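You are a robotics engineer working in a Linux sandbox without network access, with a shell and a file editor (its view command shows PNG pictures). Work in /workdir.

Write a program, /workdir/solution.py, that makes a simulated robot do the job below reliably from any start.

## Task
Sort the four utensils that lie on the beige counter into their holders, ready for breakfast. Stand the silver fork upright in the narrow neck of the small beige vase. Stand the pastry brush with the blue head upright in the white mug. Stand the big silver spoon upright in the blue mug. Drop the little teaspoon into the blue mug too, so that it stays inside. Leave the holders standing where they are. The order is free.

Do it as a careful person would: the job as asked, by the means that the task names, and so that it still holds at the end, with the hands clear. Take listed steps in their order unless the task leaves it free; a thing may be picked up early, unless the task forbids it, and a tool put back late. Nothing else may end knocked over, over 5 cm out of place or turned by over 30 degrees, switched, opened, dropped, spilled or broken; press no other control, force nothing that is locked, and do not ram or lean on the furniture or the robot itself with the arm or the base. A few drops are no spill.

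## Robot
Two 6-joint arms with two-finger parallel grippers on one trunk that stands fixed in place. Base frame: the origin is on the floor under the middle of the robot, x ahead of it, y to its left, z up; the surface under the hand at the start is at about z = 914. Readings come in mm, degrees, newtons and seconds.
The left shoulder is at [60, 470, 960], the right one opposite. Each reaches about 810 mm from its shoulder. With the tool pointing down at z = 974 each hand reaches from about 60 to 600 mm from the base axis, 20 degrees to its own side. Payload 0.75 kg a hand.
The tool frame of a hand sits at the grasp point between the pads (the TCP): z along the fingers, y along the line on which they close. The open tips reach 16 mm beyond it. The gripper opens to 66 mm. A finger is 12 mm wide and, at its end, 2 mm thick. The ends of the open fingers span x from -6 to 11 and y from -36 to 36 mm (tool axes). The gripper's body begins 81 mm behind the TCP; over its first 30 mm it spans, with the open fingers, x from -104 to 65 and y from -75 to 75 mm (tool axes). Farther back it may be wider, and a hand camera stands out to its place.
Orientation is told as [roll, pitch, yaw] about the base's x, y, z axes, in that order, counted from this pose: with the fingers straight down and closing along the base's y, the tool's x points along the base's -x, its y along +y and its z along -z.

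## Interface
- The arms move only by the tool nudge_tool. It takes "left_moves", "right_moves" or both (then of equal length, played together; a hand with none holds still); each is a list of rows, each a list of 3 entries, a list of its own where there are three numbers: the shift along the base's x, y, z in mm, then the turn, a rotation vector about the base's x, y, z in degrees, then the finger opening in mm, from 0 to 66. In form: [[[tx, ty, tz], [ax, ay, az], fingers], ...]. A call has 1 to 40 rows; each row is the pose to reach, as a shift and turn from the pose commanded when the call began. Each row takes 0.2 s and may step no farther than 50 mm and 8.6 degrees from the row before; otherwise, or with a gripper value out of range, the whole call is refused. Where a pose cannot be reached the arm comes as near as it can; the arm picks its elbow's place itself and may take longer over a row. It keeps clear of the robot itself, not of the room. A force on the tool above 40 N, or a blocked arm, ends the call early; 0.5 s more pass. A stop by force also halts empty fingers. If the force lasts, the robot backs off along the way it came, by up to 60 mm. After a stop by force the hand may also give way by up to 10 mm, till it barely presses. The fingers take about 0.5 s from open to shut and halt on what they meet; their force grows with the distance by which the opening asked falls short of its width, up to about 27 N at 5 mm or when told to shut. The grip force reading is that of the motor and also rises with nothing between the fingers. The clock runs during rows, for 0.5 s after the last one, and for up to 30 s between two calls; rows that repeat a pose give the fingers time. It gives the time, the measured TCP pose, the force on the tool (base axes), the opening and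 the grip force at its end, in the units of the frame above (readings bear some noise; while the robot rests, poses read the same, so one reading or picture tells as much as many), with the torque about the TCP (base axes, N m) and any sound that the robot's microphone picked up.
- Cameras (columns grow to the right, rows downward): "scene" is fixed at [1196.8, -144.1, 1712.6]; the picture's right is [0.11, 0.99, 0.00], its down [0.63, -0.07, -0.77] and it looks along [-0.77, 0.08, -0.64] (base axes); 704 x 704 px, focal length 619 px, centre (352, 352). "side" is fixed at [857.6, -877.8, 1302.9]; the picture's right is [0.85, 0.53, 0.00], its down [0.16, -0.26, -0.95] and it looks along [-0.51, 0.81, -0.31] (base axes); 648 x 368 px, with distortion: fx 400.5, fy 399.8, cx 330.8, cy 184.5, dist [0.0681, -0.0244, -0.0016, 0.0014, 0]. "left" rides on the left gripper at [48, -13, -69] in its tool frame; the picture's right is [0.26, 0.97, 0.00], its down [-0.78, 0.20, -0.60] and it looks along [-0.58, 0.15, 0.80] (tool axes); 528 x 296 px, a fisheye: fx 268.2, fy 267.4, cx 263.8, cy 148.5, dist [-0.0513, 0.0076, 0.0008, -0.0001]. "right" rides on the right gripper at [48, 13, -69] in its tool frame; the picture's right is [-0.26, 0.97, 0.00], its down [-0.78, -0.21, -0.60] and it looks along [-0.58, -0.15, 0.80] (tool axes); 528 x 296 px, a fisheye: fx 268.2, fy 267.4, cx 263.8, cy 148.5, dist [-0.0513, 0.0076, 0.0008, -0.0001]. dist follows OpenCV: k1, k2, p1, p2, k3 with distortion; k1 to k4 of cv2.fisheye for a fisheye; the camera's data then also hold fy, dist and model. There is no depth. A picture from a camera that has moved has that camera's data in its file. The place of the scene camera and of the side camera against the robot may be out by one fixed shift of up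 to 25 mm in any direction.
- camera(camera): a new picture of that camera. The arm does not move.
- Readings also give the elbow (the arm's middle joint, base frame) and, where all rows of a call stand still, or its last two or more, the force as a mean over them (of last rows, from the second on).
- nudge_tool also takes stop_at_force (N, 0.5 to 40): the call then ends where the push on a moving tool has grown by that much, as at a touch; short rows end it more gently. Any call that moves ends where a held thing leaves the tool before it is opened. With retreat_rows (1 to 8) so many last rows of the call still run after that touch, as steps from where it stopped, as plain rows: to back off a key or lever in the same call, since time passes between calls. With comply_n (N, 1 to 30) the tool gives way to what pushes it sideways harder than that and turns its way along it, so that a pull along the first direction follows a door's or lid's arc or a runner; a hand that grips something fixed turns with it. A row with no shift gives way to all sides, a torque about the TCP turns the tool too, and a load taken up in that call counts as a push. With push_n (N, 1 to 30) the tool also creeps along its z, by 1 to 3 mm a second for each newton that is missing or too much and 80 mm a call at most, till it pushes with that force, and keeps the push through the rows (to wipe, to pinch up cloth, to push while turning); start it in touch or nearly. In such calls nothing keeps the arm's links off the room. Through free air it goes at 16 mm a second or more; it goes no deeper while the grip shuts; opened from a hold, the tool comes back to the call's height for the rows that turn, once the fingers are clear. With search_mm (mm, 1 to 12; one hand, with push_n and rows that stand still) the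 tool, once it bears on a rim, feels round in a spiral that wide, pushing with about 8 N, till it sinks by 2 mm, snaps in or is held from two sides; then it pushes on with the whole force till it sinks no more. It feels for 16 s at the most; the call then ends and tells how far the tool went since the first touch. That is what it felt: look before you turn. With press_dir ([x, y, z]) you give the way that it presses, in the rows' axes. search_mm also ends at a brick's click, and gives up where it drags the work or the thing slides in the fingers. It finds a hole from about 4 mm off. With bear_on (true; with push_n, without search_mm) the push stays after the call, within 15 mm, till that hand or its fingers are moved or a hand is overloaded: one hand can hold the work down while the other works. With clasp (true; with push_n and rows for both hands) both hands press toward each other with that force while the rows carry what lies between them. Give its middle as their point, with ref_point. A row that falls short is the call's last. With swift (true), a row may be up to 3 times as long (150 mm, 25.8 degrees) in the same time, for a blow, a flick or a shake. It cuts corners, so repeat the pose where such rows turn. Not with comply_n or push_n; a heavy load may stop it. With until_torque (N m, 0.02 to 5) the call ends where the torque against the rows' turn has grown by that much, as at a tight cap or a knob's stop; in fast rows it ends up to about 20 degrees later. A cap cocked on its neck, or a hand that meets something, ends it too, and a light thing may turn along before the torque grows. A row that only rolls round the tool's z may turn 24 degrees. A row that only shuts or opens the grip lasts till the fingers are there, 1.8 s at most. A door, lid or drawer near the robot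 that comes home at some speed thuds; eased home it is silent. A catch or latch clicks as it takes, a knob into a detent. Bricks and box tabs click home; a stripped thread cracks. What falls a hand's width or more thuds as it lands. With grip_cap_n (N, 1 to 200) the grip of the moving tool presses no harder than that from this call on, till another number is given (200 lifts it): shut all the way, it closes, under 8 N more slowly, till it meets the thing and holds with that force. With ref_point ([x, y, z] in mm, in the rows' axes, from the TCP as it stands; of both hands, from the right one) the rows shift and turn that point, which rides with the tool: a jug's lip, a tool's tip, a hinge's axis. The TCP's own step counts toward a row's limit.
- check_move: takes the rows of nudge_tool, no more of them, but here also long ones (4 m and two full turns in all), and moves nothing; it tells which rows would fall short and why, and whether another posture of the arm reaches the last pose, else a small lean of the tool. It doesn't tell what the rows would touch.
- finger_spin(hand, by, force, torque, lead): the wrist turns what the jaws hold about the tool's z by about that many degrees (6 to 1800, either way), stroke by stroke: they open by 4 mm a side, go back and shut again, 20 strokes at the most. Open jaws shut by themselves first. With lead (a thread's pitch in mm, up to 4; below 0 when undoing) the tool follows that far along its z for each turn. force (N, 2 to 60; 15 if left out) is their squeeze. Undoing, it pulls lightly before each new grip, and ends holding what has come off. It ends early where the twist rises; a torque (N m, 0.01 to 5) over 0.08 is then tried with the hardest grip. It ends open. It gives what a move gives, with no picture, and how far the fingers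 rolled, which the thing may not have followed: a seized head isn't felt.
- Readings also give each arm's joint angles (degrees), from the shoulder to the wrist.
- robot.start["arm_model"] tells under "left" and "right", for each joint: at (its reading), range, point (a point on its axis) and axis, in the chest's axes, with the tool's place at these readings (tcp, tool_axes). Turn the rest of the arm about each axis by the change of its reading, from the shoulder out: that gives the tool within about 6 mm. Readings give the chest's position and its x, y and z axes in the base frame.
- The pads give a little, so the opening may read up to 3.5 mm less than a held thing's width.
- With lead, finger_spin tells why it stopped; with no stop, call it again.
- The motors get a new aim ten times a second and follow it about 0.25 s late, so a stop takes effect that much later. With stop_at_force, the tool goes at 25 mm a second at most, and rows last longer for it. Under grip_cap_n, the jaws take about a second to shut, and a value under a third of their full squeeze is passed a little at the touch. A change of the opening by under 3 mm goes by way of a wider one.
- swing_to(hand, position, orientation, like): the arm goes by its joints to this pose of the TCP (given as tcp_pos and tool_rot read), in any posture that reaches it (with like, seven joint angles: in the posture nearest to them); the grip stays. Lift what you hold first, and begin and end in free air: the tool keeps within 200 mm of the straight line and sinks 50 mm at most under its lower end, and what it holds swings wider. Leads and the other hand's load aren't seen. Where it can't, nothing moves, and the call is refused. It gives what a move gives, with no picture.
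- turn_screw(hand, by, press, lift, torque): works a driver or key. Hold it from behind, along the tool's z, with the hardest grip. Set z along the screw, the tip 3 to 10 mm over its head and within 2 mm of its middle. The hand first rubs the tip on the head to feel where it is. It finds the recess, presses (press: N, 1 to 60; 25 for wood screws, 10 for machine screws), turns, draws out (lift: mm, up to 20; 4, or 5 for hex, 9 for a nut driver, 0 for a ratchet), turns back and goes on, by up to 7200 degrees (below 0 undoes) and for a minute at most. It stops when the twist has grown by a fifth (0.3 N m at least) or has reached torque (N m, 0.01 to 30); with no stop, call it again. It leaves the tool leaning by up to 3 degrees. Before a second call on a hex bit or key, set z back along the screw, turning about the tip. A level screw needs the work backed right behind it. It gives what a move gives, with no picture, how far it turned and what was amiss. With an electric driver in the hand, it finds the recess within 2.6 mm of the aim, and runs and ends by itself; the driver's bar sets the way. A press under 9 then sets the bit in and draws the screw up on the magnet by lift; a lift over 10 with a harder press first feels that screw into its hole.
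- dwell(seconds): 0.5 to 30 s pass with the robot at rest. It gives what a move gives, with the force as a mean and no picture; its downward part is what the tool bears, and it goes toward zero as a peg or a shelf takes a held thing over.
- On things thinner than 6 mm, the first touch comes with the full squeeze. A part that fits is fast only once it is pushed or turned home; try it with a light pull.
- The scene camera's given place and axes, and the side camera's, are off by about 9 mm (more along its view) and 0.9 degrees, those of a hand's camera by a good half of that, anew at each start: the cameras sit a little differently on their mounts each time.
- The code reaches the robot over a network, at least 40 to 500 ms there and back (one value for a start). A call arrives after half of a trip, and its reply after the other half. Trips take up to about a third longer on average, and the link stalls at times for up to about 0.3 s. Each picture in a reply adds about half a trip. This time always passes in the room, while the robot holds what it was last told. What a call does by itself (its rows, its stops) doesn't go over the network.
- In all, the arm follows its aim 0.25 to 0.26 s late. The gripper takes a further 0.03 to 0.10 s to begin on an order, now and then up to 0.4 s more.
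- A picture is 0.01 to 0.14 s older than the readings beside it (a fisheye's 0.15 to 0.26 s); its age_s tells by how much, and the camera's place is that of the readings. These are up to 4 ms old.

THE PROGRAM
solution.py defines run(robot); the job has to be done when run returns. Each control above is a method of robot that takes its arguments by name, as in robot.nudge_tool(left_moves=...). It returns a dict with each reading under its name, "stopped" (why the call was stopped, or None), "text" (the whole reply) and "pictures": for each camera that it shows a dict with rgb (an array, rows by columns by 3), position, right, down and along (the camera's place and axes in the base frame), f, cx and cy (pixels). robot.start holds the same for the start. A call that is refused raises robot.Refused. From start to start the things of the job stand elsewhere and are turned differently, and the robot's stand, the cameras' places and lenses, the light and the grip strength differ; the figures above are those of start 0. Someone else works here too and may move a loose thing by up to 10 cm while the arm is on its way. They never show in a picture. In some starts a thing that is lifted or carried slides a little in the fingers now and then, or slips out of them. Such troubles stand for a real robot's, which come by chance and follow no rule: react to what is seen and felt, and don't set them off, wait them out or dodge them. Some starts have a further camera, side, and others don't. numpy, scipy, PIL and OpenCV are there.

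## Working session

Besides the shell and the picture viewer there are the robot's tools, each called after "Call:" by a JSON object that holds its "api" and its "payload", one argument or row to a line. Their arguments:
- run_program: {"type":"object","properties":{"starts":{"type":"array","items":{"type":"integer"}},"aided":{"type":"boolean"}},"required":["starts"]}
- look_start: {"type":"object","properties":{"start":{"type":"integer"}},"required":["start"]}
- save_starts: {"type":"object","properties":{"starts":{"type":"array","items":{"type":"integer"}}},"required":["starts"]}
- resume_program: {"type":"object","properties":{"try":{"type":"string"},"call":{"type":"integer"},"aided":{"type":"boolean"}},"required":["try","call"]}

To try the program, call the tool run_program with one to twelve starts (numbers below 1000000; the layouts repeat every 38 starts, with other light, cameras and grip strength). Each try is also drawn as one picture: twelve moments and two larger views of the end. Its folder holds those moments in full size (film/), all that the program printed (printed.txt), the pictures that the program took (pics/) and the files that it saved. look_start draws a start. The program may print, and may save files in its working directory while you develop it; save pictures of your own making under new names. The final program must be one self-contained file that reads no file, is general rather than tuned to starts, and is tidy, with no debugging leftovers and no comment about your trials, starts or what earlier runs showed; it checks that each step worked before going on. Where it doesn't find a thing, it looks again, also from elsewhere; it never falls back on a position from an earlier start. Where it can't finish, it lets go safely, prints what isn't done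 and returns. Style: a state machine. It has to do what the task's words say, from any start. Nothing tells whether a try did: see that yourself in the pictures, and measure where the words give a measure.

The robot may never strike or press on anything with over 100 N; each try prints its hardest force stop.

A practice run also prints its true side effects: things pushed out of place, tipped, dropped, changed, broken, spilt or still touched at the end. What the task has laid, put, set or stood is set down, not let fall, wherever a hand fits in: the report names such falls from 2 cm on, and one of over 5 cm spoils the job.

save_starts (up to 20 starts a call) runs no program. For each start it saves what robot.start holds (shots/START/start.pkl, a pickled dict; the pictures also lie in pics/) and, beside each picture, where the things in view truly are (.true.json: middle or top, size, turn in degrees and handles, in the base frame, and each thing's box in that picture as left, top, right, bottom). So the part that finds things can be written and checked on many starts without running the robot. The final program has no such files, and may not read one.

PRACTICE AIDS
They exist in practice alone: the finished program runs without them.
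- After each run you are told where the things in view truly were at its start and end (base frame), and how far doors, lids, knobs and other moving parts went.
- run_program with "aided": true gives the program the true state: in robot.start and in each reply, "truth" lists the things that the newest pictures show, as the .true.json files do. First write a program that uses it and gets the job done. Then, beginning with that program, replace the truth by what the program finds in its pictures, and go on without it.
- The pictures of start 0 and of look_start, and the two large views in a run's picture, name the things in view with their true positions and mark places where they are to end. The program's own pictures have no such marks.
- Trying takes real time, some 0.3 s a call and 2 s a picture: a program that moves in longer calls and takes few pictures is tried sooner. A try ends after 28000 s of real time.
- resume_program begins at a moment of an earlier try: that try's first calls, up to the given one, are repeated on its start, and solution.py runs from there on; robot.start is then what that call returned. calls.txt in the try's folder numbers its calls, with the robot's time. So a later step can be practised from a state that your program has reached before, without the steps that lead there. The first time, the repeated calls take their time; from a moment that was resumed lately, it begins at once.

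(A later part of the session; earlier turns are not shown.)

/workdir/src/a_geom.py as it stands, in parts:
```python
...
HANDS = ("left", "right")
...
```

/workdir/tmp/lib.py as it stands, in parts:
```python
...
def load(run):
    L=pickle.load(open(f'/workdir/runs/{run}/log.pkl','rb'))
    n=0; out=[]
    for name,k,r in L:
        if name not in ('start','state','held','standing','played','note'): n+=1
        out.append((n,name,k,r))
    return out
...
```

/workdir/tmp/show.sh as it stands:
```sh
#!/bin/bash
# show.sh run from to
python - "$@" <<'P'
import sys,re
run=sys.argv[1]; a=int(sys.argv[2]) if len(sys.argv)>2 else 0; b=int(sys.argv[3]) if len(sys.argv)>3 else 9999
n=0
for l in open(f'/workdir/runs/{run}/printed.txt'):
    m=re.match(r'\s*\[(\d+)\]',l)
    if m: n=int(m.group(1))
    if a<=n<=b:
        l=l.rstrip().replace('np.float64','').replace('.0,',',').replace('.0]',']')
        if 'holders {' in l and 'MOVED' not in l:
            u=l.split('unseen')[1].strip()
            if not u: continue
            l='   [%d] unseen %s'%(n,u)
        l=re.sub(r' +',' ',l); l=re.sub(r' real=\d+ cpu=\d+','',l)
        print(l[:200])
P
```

View /workdir/start0/pics/000_scene.png

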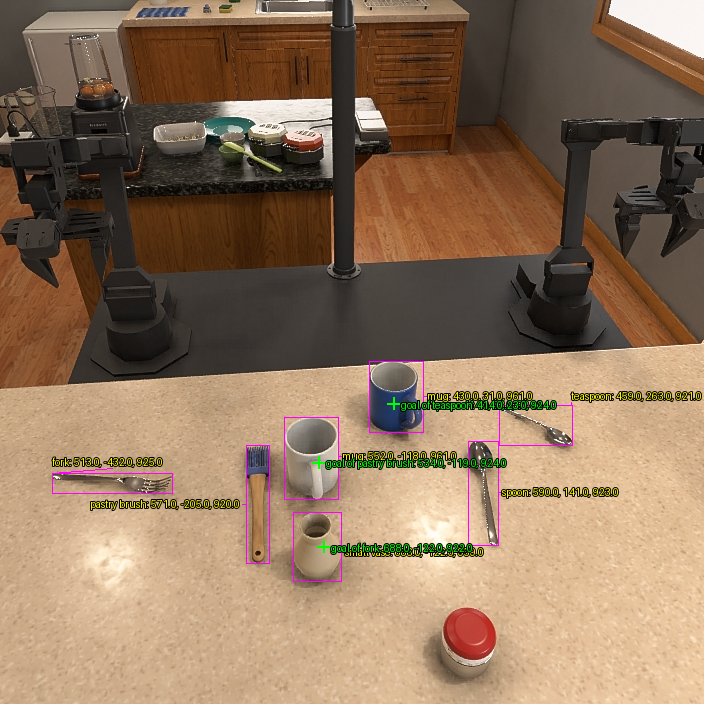

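```bash
cd /workdir && python -c "
import json
T=json.load(open('shots/0/pics/000_scene.true.json'))
print(T.keys())
for t in T['things']: print(t)
"; tail -15 runs/006_start0/printed.txt | cut -c1-400; cat runs/006_start0/calls.txt | tail -5 | cut -c1-300
```

```text
dict_keys(['time_s', 'things'])
{'name': 'spoon', 'centre': [590.0, 141.0, 923.0], 'size': [189.0, 39.0, 18.0], 'yaw': 173.0, 'tilt': 0, 'foot_top_z': [914.0, 932.0], 'handles': [[616.0, 138.0, 922.0]], 'box': [468, 441, 498, 545]}
{'name': 'mug', 'centre': [430.0, 31.0, 961.0], 'size': [116.0, 78.0, 95.0], 'yaw': 27.0, 'tilt': 0, 'foot_top_z': [914.0, 1009.0], 'handles': [[478.0, 55.0, 969.0]], 'box': [369, 361, 423, 432]}
{'name': 'fork', 'centre': [513.0, -432.0, 925.0], 'size': [195.0, 25.0, 22.0], 'yaw': 77.0, 'tilt': 0, 'foot_top_z': [914.0, 936.0], 'handles': [[507.0, -459.0, 921.0]], 'box': [52, 473, 172, 493]}
{'name': 'small vase', 'centre': [688.0, -122.0, 959.0], 'size': [65.0, 62.0, 91.0], 'yaw': -78.0, 'tilt': 0, 'foot_top_z': [914.0, 1005.0], 'box': [293, 512, 341, 581]}
{'name': 'pastry brush', 'centre': [571.0, -205.0, 920.0], 'size': [206.0, 36.0, 11.0], 'yaw': -179.0, 'tilt': 0, 'foot_top_z': [914.0, 925.0], 'handles': [[610.0, -204.0, 919.0]], 'box': [246, 445, 269, 563]}
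{'name': 'mug', 'centre': [552.0, -118.0, 961.0], 'size': [116.0, 78.0, 95.0], 'yaw': 3.0, 'tilt': 0, 'foot_top_z': [914.0, 1009.0], 'handles': [[605.0, -115.0, 969.0]], 'box': [284, 417, 338, 499]}
{'name': 'teaspoon', 'centre': [459.0, 263.0, 921.0], 'size': [140.0, 29.0, 14.0], 'yaw': 40.0, 'tilt': 0, 'foot_top_z': [914.0, 928.0], 'handles': [[444.0, 251.0, 921.0]], 'box': [499, 405, 572, 445]}
{'name': 'cutlery drawer', 'centre': [486.0, 422.0, 751.0], 'handles': [[256.0, 422.0, 767.0]], 'moves': 'slides', 'axis': [-1.0, 0.0, 0.0], 'now': 0.0, 'shut_open': [0.0, 380.0]}
[282] t=664 real=1562 cpu=157 SEARCH None left None
   [284] glide l vias 0 to [ -31.   -1.   77.  -16.   56. -139.] err [-0.4 -2.   0.9]
   [286] glide l vias 0 to [  -4.   -2.   72.  -16.   66. -148.] err [ 0.9  0.1 -2.3]
   [288] glide l vias 0 to [  0. -19.  91.   0. 108.   0.] err [ 0.9  0.9 -1.1]
   [290] glide r vias 0 to [  69.   22.   42.  -49.   90. -137.] err [-0.  -1.2  0.4]
   [294] glide r vias 0 to [  9.   7.  50.  10.  97. 145.] err [-1.   0.2 -0.9]
   [296] glide r vias 0 to [  0. -19.  91.   0. 108.   0.] err [ 0.5 -0.5  0.1]
   calib ties 38 [-26.5  23.5 -33.5   0.3   0.6   0.5   0.7  -0.3   0.4  -0.6   0.6   3.    2.7  -5.3  -1.1   0.2   0.1   0.1  -0.    0.1  -0.4   1.    0.3  -2.7  -5.5   4.3   6.2   0.5  -0.2  -0.1]
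   [296] holders {'timer': [825.0, 56.0], 'blue ': [412.0, 26.0], 'white': [533.0, -115.0], 'vase': [687.0, -116.0]} unseen  
   [296] standing spoon [240.   5. 180.] q=0.41 seen=2.7 lean 34 az -126 | vs truth dc [-4.1  5.4  1.5] z [ 920.2 1068.9]/[917.0, 1071.0] tilt 47 yaw -128.0 (48,-123)
   [296] standing teaspoon [140.  13. 270.] q=0.37 seen=2.4 lean 20 az -128 | vs truth dc [ 1.8 -1.2 -0.1] z [ 919.5 1051.1]/[916.0, 1056.0] tilt 72 yaw 66.0 (72,-121)
[296] t=713 real=1636 cpu=172 CHOOSE None left None
[296] t=713 real=1636 cpu=172 REPORT None left None
Not done: the brush is not seen in the white mug.
END real=1636 cpu=172
292 699.7 s nudge_tool
293 705.2 s nudge_tool
294 706.9 s nudge_tool
295 707.2 s camera
296 712.8 s nudge_tool
```

```bash
cd /workdir && for i in 0 1 2 3 4 5 6 7 8 9 10 11; do echo "== $i"; tmp/show.sh 006_start$i | grep -E "GRASP|HAND_OVER|grip [lr] 0 " | sed -e 's/t=[0-9]* //' | cut -c1-100 | paste -sd' ' | sed -e 's/\[[0-9]*\] GRASP/\n&/g; s/\[[0-9]*\] HAND_OVER/\n&/g' | cut -c1-170; done
```

```text
== 0

[25] GRASP fork right [111. 0. 0. 0.]  [33] grip r 0 -> 6.1 F [6.8, -0.2, -0.6] z 931.8 
[64] GRASP brush right [118. 0. -10. 0.]  [73] grip r 0 -> 20.8 F [0.5, 0.5, -0.5] z 935.6 
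[96] GRASP brush right [118. 30. -10. 180.]  [103] grip r 0 -> 21.4 F [7.2, 3.9, 3.1] z 937.4 
[125] GRASP brush right [118. 0. -20. 0.]  [132] grip r 0 -> 0.0 F [1.8, 1.3, -2.1] z 940.6 
[138] GRASP brush right [118. 0. -20. 0.]  [145] grip r 0 -> 0.0 F [-9.1, -3.7, -4] z 942.2 
[151] GRASP brush right [118. 0. -20. 0.]  [158] grip r 0 -> 0.0 F [20.2, 8.4, 4.3] z 940.4 
[168] GRASP brush right [118. 10. -20. 180.]  [175] grip r 0 -> 0.0 F [15.2, 7, 2.8] z 940.3 
[184] GRASP brush right [112. 10. -20. 180.]  [191] grip r 0 -> 0.0 F [-5.9, -3.3, -3.8] z 940.9 
[198] GRASP spoon left [115. 20. 0. 180.] 
[208] GRASP spoon left [115. 10. 0. 180.]  [215] grip l 0 -> 3.3 F [19.2, -8.1, 7.6] z 931.9 
[244] GRASP teaspoon left [103. 30. 0. 180.]  [251] grip l 0 -> 7.0 F [-5, 4.4, 0.3] z 933.1
== 1

[25] GRASP fork right [ 59. 0. 0. 180.]  [32] grip r 0 -> 8.3 F [9.2, 4.7, 1.8] z 930.5 
[34] HAND_OVER fork right None  [45] grip l 0 -> 6.1 F [3.1, -1.4, 0.6] z 1149.6 
[76] GRASP brush right [118. 40. 0. 180.]  [85] grip r 0 -> 21.9 F [13.3, 15.9, 2.4] z 933.0 
[115] GRASP spoon left [115. 20. 0. 0.]  [122] grip l 0 -> 3.4 F [17, -8.1, 6.3] z 931.5 
[151] GRASP teaspoon left [103. 30. 0. 0.]  [158] grip l 0 -> 6.9 F [0, -0.6, -0.4] z 930.8
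== 2

[25] GRASP fork right [ 59. 0. 0. 180.] 
[36] GRASP fork right [59. 20. 0. 0.]  [43] grip r 0 -> 8.9 F [12.2, 6.8, 3.3] z 930.1 
[45] HAND_OVER fork right None  [56] grip l 0 -> 15.2 F [4.2, -3.4, 1.8] z 1157.7 
[102] GRASP fork left [111. 0. -20. 0.]  [109] grip l 0 -> 0.1 F [2.4, -1.6, 1.7] z 941.1 
[115] GRASP fork left [111. 0. -20. 0.]  [125] grip l 0 -> 0.0 F [13.3, -7.2, 1.6] z 940.2 
[138] GRASP brush right [118. 30. 0. 180.]  [145] grip r 0 -> 21.6 F [17.2, 13.4, 4.7] z 932.6 
[180] GRASP spoon left [115. 20. 0. 180.]  [188] grip l 0 -> 3.4 F [-6.7, 3.4, -0.6] z 932.9 
[269] GRASP teaspoon left [103. 30. 0. 180.]  [276] grip l 0 -> 7.5 F [-4.2, -0.8, 0.5] z 933.6
== 3

[26] GRASP fork right [111. 20. 0. 0.]  [33] grip r 0 -> 6.0 F [-4, -3.3, -0.1] z 930.3 
[66] GRASP brush right [118. 20. 0. 180.]  [73] grip r 0 -> 21.4 F [-2.7, -2, 0.1] z 932.8 
[107] GRASP spoon left [115. 20. 0. 0.]  [114] grip l 0 -> 3.0 F [-12.5, 5.3, -0.2] z 931.4 
[155] GRASP teaspoon left [103. 20. 0. 180.]  [162] grip l 0 -> 6.8 F [0.5, -0.9, -0.2] z 932.7
== 4

[25] GRASP fork right [ 59. 0. 0. 180.]  [32] grip r 0 -> 8.1 F [4.4, 2.9, 0.6] z 930.2 
[34] HAND_OVER fork right None  [47] grip l 0 -> 7.2 F [3, -2.6, 0] z 1139.1 
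[85] GRASP brush right [118. -10. 10. 0.] 
[103] GRASP brush right [112. -10. 10. 0.]  [110] grip r 0 -> 0.0 F [-15.1, -9, -7.1] z 940.9 
[120] GRASP brush right [118. -10. 20. 0.]  [128] grip r 0 -> 0.3 F [-17.1, -9.3, -4.2] z 940.9 
[134] GRASP brush right [118. -10. 20. 0.]  [142] grip r 0 -> 0.0 F [-15.6, -8.4, -5.9] z 940.6 
[148] GRASP brush right [118. -10. 20. 0.]  [156] grip r 0 -> 0.2 F [-14.4, -7.5, -5.6] z 941.1 
[162] GRASP brush right [118. -10. 20. 0.]  [170] grip r 0 -> 0.3 F [-1.5, -0.8, -4.5] z 939.7 
[176] GRASP brush right [118. -10. 20. 0.]  [183] grip r 0 -> 0.0 F [-6, -3.7, -4.5] z 939.6 
[190] GRASP spoon left [115. 10. -10. 0.]  [197] grip l 0 -> 4.0 F [1.7, -0.5, 0.3] z 933.4 
[235] GRASP teaspoon left [103. 20. 0. 0.]  [242] grip l 0 -> 6.9 F [-9.9, 4.1, 0.4] z 930.2
== 5

[25] GRASP fork right [111. 0. 0. 0.]  [32] grip r 0 -> 6.0 F [2.3, 0.7, -0.9] z 930.6 
[60] GRASP brush right [118. 10. 0. 0.]  [67] grip r 0 -> 20.9 F [-6.5, -3.8, 0.5] z 931.8 
[95] GRASP spoon left [115. 20. -10. 0.]  [102] grip l 0 -> 4.6 F [6.8, -3.2, 0.5] z 934.4 
[132] GRASP teaspoon left [103. 30. 0. 180.]  [139] grip l 0 -> 7.1 F [0.1, 1.9, 0] z 932.6
== 6

[25] GRASP fork right [111. 20. 0. 0.]  [32] grip r 0 -> 6.7 F [-4.1, -4.1, -0.8] z 930.1 
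[63] GRASP brush right [118. 10. 0. 0.]  [70] grip r 0 -> 20.1 F [8.9, 6.6, 4.2] z 930.5 
[103] GRASP spoon left [115. 0. -20. 0.]  [110] grip l 0 -> 5.0 F [-1.3, -0.2, 0.3] z 937.6 
[137] GRASP spoon left [115. 20. 0. 180.]  [144] grip l 0 -> 4.4 F [-5.8, 1.5, 0.7] z 936.4 
[175] GRASP teaspoon left [103. 30. 0. 180.]  [182] grip l 0 -> 6.9 F [3.9, -5.8, 0.2] z 933.0
== 7

[25] GRASP fork right [59. 10. 0. 0.]  [32] grip r 0 -> 8.9 F [8, 1.6, 1.9] z 930.8 
[34] HAND_OVER fork right None  [44] grip l 0 -> 6.2 F [4.3, -4.7, -0.2] z 1184.5 
[67] GRASP brush right [118. -10. 0. 0.]  [74] grip r 0 -> 21.1 F [19.2, 16.6, 7] z 935.2 
[115] GRASP fork left [111. 30. 0. 0.]  [125] grip l 0 -> 6.2 F [2.1, -2, 1.2] z 931.1 
[157] GRASP spoon left [115. -10. 0. 0.]  [166] grip l 0 -> 3.2 F [-7.9, 3.9, -0.2] z 932.7
== 8

[25] GRASP fork right [111. 10. 0. 180.]  [32] grip r 0 -> 9.7 F [-2.6, -0.6, 0] z 931.3 
[68] GRASP brush right [118. 0. 10. 0.]  [76] grip r 0 -> 0.0 F [12.2, 8.1, 4.3] z 938.8 
[82] GRASP brush right [118. 0. 10. 0.]  [91] grip r 0 -> 0.0 F [-10.4, -7.4, -5.1] z 939.1 
[97] GRASP brush right [118. 0. 10. 0.]  [104] grip r 0 -> 20.0 F [13, 9.7, 1.6] z 934.4 
[134] GRASP spoon left [ 63. -10. 0. 0.]  [143] grip l 0 -> 9.4 F [10.4, -6.5, 2.9] z 932.8 
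[145] HAND_OVER spoon left None  [159] grip r 0 -> 2.4 F [-9.4, -3.1, -0.5] z 1247.4 
[202] GRASP teaspoon left [103. 30. 0. 180.]  [209] grip l 0 -> 7.4 F [-0.7, -0.9, 0.5] z 933.1
== 9

[25] GRASP fork right [ 59. 0. 0. 180.]  [33] grip r 0 -> 8.0 F [-9.1, -2.8, -0.4] z 934.0 
[35] HAND_OVER fork right None  [45] grip l 0 -> 7.4 F [0.8, -4.8, 0.6] z 1203.3 
[97] GRASP brush right [118. 20. 0. 0.]  [104] grip r 0 -> 20.2 F [-8.2, -10.9, 0.1] z 932.3 
[137] GRASP spoon left [109. -10. -10. 0.]  [144] grip l 0 -> 1.2 F [20.2, -5.6, 2.9] z 936.3 
[178] GRASP spoon left [115. 0. 0. 0.]  [185] grip l 0 -> 2.8 F [3.9, -1.2, -0.2] z 930.8 
[216] GRASP teaspoon left [103. 20. 0. 0.]  [223] grip l 0 -> 6.8 F [3.1, -0.7, -0.1] z 930.4
== 10

[25] GRASP fork right [111. 0. 0. 0.]  [32] grip r 0 -> 5.7 F [-7.2, -2.5, 0.2] z 934.5 
[60] GRASP brush right [118. 30. 0. 180.]  [67] grip r 0 -> 21.9 F [-1.5, -1.7, 0.3] z 933.3 
[95] GRASP spoon left [ 63. 0. 0. 180.]  [102] grip l 0 -> 8.6 F [5.4, -3.9, 0.8] z 930.2 
[104] HAND_OVER spoon left None  [116] grip r 0 -> 4.9 F [1.7, 7.2, -0.2] z 1111.9 
[147] GRASP teaspoon left [103. 10. 0. 0.]  [154] grip l 0 -> 6.7 F [1.9, -2.5, 1.4] z 930.4
== 11

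[25] GRASP fork right [ 59. 0. 0. 180.]  [33] grip r 0 -> 8.3 F [6, 4.4, 0.3] z 930.8 
[35] HAND_OVER fork right None  [46] grip l 0 -> 4.9 F [-0.7, 0.9, 0.3] z 1131.6 
[129] GRASP brush right [118. -10. 10. 0.]  [136] grip r 0 -> 0.0 F [0.8, 1.4, 1.5] z 941.9 
[142] GRASP brush right [118. -10. 10. 0.]  [150] grip r 0 -> 0.0 F [4.7, 3.4, 1.6] z 941.2 
[159] GRASP brush right [112. -10. 10. 0.]  [166] grip r 0 -> 0.0 F [-2.5, -2.9, 0.1] z 940.8 
[175] GRASP brush right [118. -10. 20. 0.]  [183] grip r 0 -> 0.1 F [-12.5, -10.2, -5.9] z 940.2 
[189] GRASP brush right [118. -10. 20. 0.]  [197] grip r 0 -> 0.2 F [0.9, 0.6, 1.6] z 943.6 
[203] GRASP brush right [118. -10. 20. 0.]  [210] grip r 0 -> 0.1 F [4.1, 4.1, 1.1] z 939.7 
[216] GRASP brush right [118. -10. 20. 0.]  [223] grip r 0 -> 0.1 F [-9.1, -6, -5.4] z 940.1 
[230] GRASP spoon left [115. 10. 0. 0.]  [237] grip l 0 -> 2.9 F [-6.2, 3.2, -0.3] z 932.4 
[267] GRASP teaspoon left [103. 20. 0. 0.]  [274] grip l 0 -> 6.8 F [1.1, -1.7, 0.6] z 932.3
```

```bash
cd /workdir && cat > tmp/gf.py <<'P'
import sys; sys.path.insert(0,'/workdir/tmp')
from lib import *
for run in sys.argv[1:]:
    try: L=load(run)
    except Exception: continue
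    for h in HANDS:
        out=[]; op=66
        for n,name,k,r in L:
            if name=='nudge_tool':
                if h+'_moves' in k: op=k[h+'_moves'][-1][2]
                if op==0 and r[h+'_grip_width']<3.2: out.append('%d:%.1f/%.1f'%(n,r[h+'_grip_width'],r[h+'_grip_force']))
        full=max(r.get(h+'_grip_force',0) for _,_,_,r in L)
        if out: print(run[4:],h,'full',full,' '.join(out[:14]))
P
python tmp/gf.py 006_start{0,2,4,8,9,11}
```

```text
start0 right full 27.7 75:0.2/21.1 76:0.2/21.7 77:0.2/20.7 78:0.2/21.6 106:0.0/20.1 107:0.0/20.5 108:0.0/20.6 109:0.0/20.7 132:0.0/20.7 133:0.0/21.5 145:0.0/18.2 146:0.0/17.6 158:0.0/21.2 159:0.0/21.4
start2 left full 24.5 75:0.0/22.0 76:0.0/22.6 77:0.0/22.1 78:0.0/22.3 79:0.0/22.4 80:0.0/22.4 109:0.1/16.9 110:0.1/16.9 125:0.0/18.7 126:0.0/18.8
start4 right full 33.4 92:0.0/24.0 93:0.0/24.1 94:0.0/24.0 95:0.0/23.8 110:0.0/25.6 111:0.0/25.9 128:0.3/25.8 129:0.3/25.8 142:0.0/23.3 143:0.0/22.5 156:0.2/26.0 157:0.2/25.8 170:0.3/25.9 171:0.3/25.9
start8 right full 33.9 76:0.0/25.6 77:0.0/25.7 91:0.0/26.2 92:0.0/26.0 159:2.4/33.0 160:2.4/32.5 161:2.4/32.8 162:2.4/33.5 163:2.4/32.6 164:2.4/33.0 165:2.4/33.2 168:2.4/32.5 169:2.4/33.9 170:2.4/33.2
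start9 left full 33.8 47:2.8/33.3 48:2.8/32.9 49:2.8/33.3 50:2.7/33.5 51:2.7/33.1 54:2.8/33.4 55:2.8/33.0 56:2.8/33.4 57:2.8/33.0 58:2.8/32.8 59:2.8/33.2 62:2.8/33.4 63:2.8/32.8 64:2.8/33.2
start11 left full 33.7 237:2.9/33.4 238:2.9/32.7 239:2.9/32.6 240:2.9/33.0 241:2.9/32.1 244:2.9/33.1 245:2.9/33.3 248:2.9/32.9 249:2.9/32.8 252:2.9/33.3 253:2.9/32.8 254:2.9/32.9 255:2.9/33.1 256:2.9/33.3
start11 right full 33.7 136:0.0/20.9 137:0.0/21.1 150:0.0/26.0 151:0.0/26.2 166:0.0/26.6 167:0.0/25.5 183:0.1/25.6 184:0.1/25.9 197:0.2/25.4 198:0.2/24.5 210:0.1/26.6 211:0.1/25.5 223:0.1/24.7 224:0.1/25.1
```

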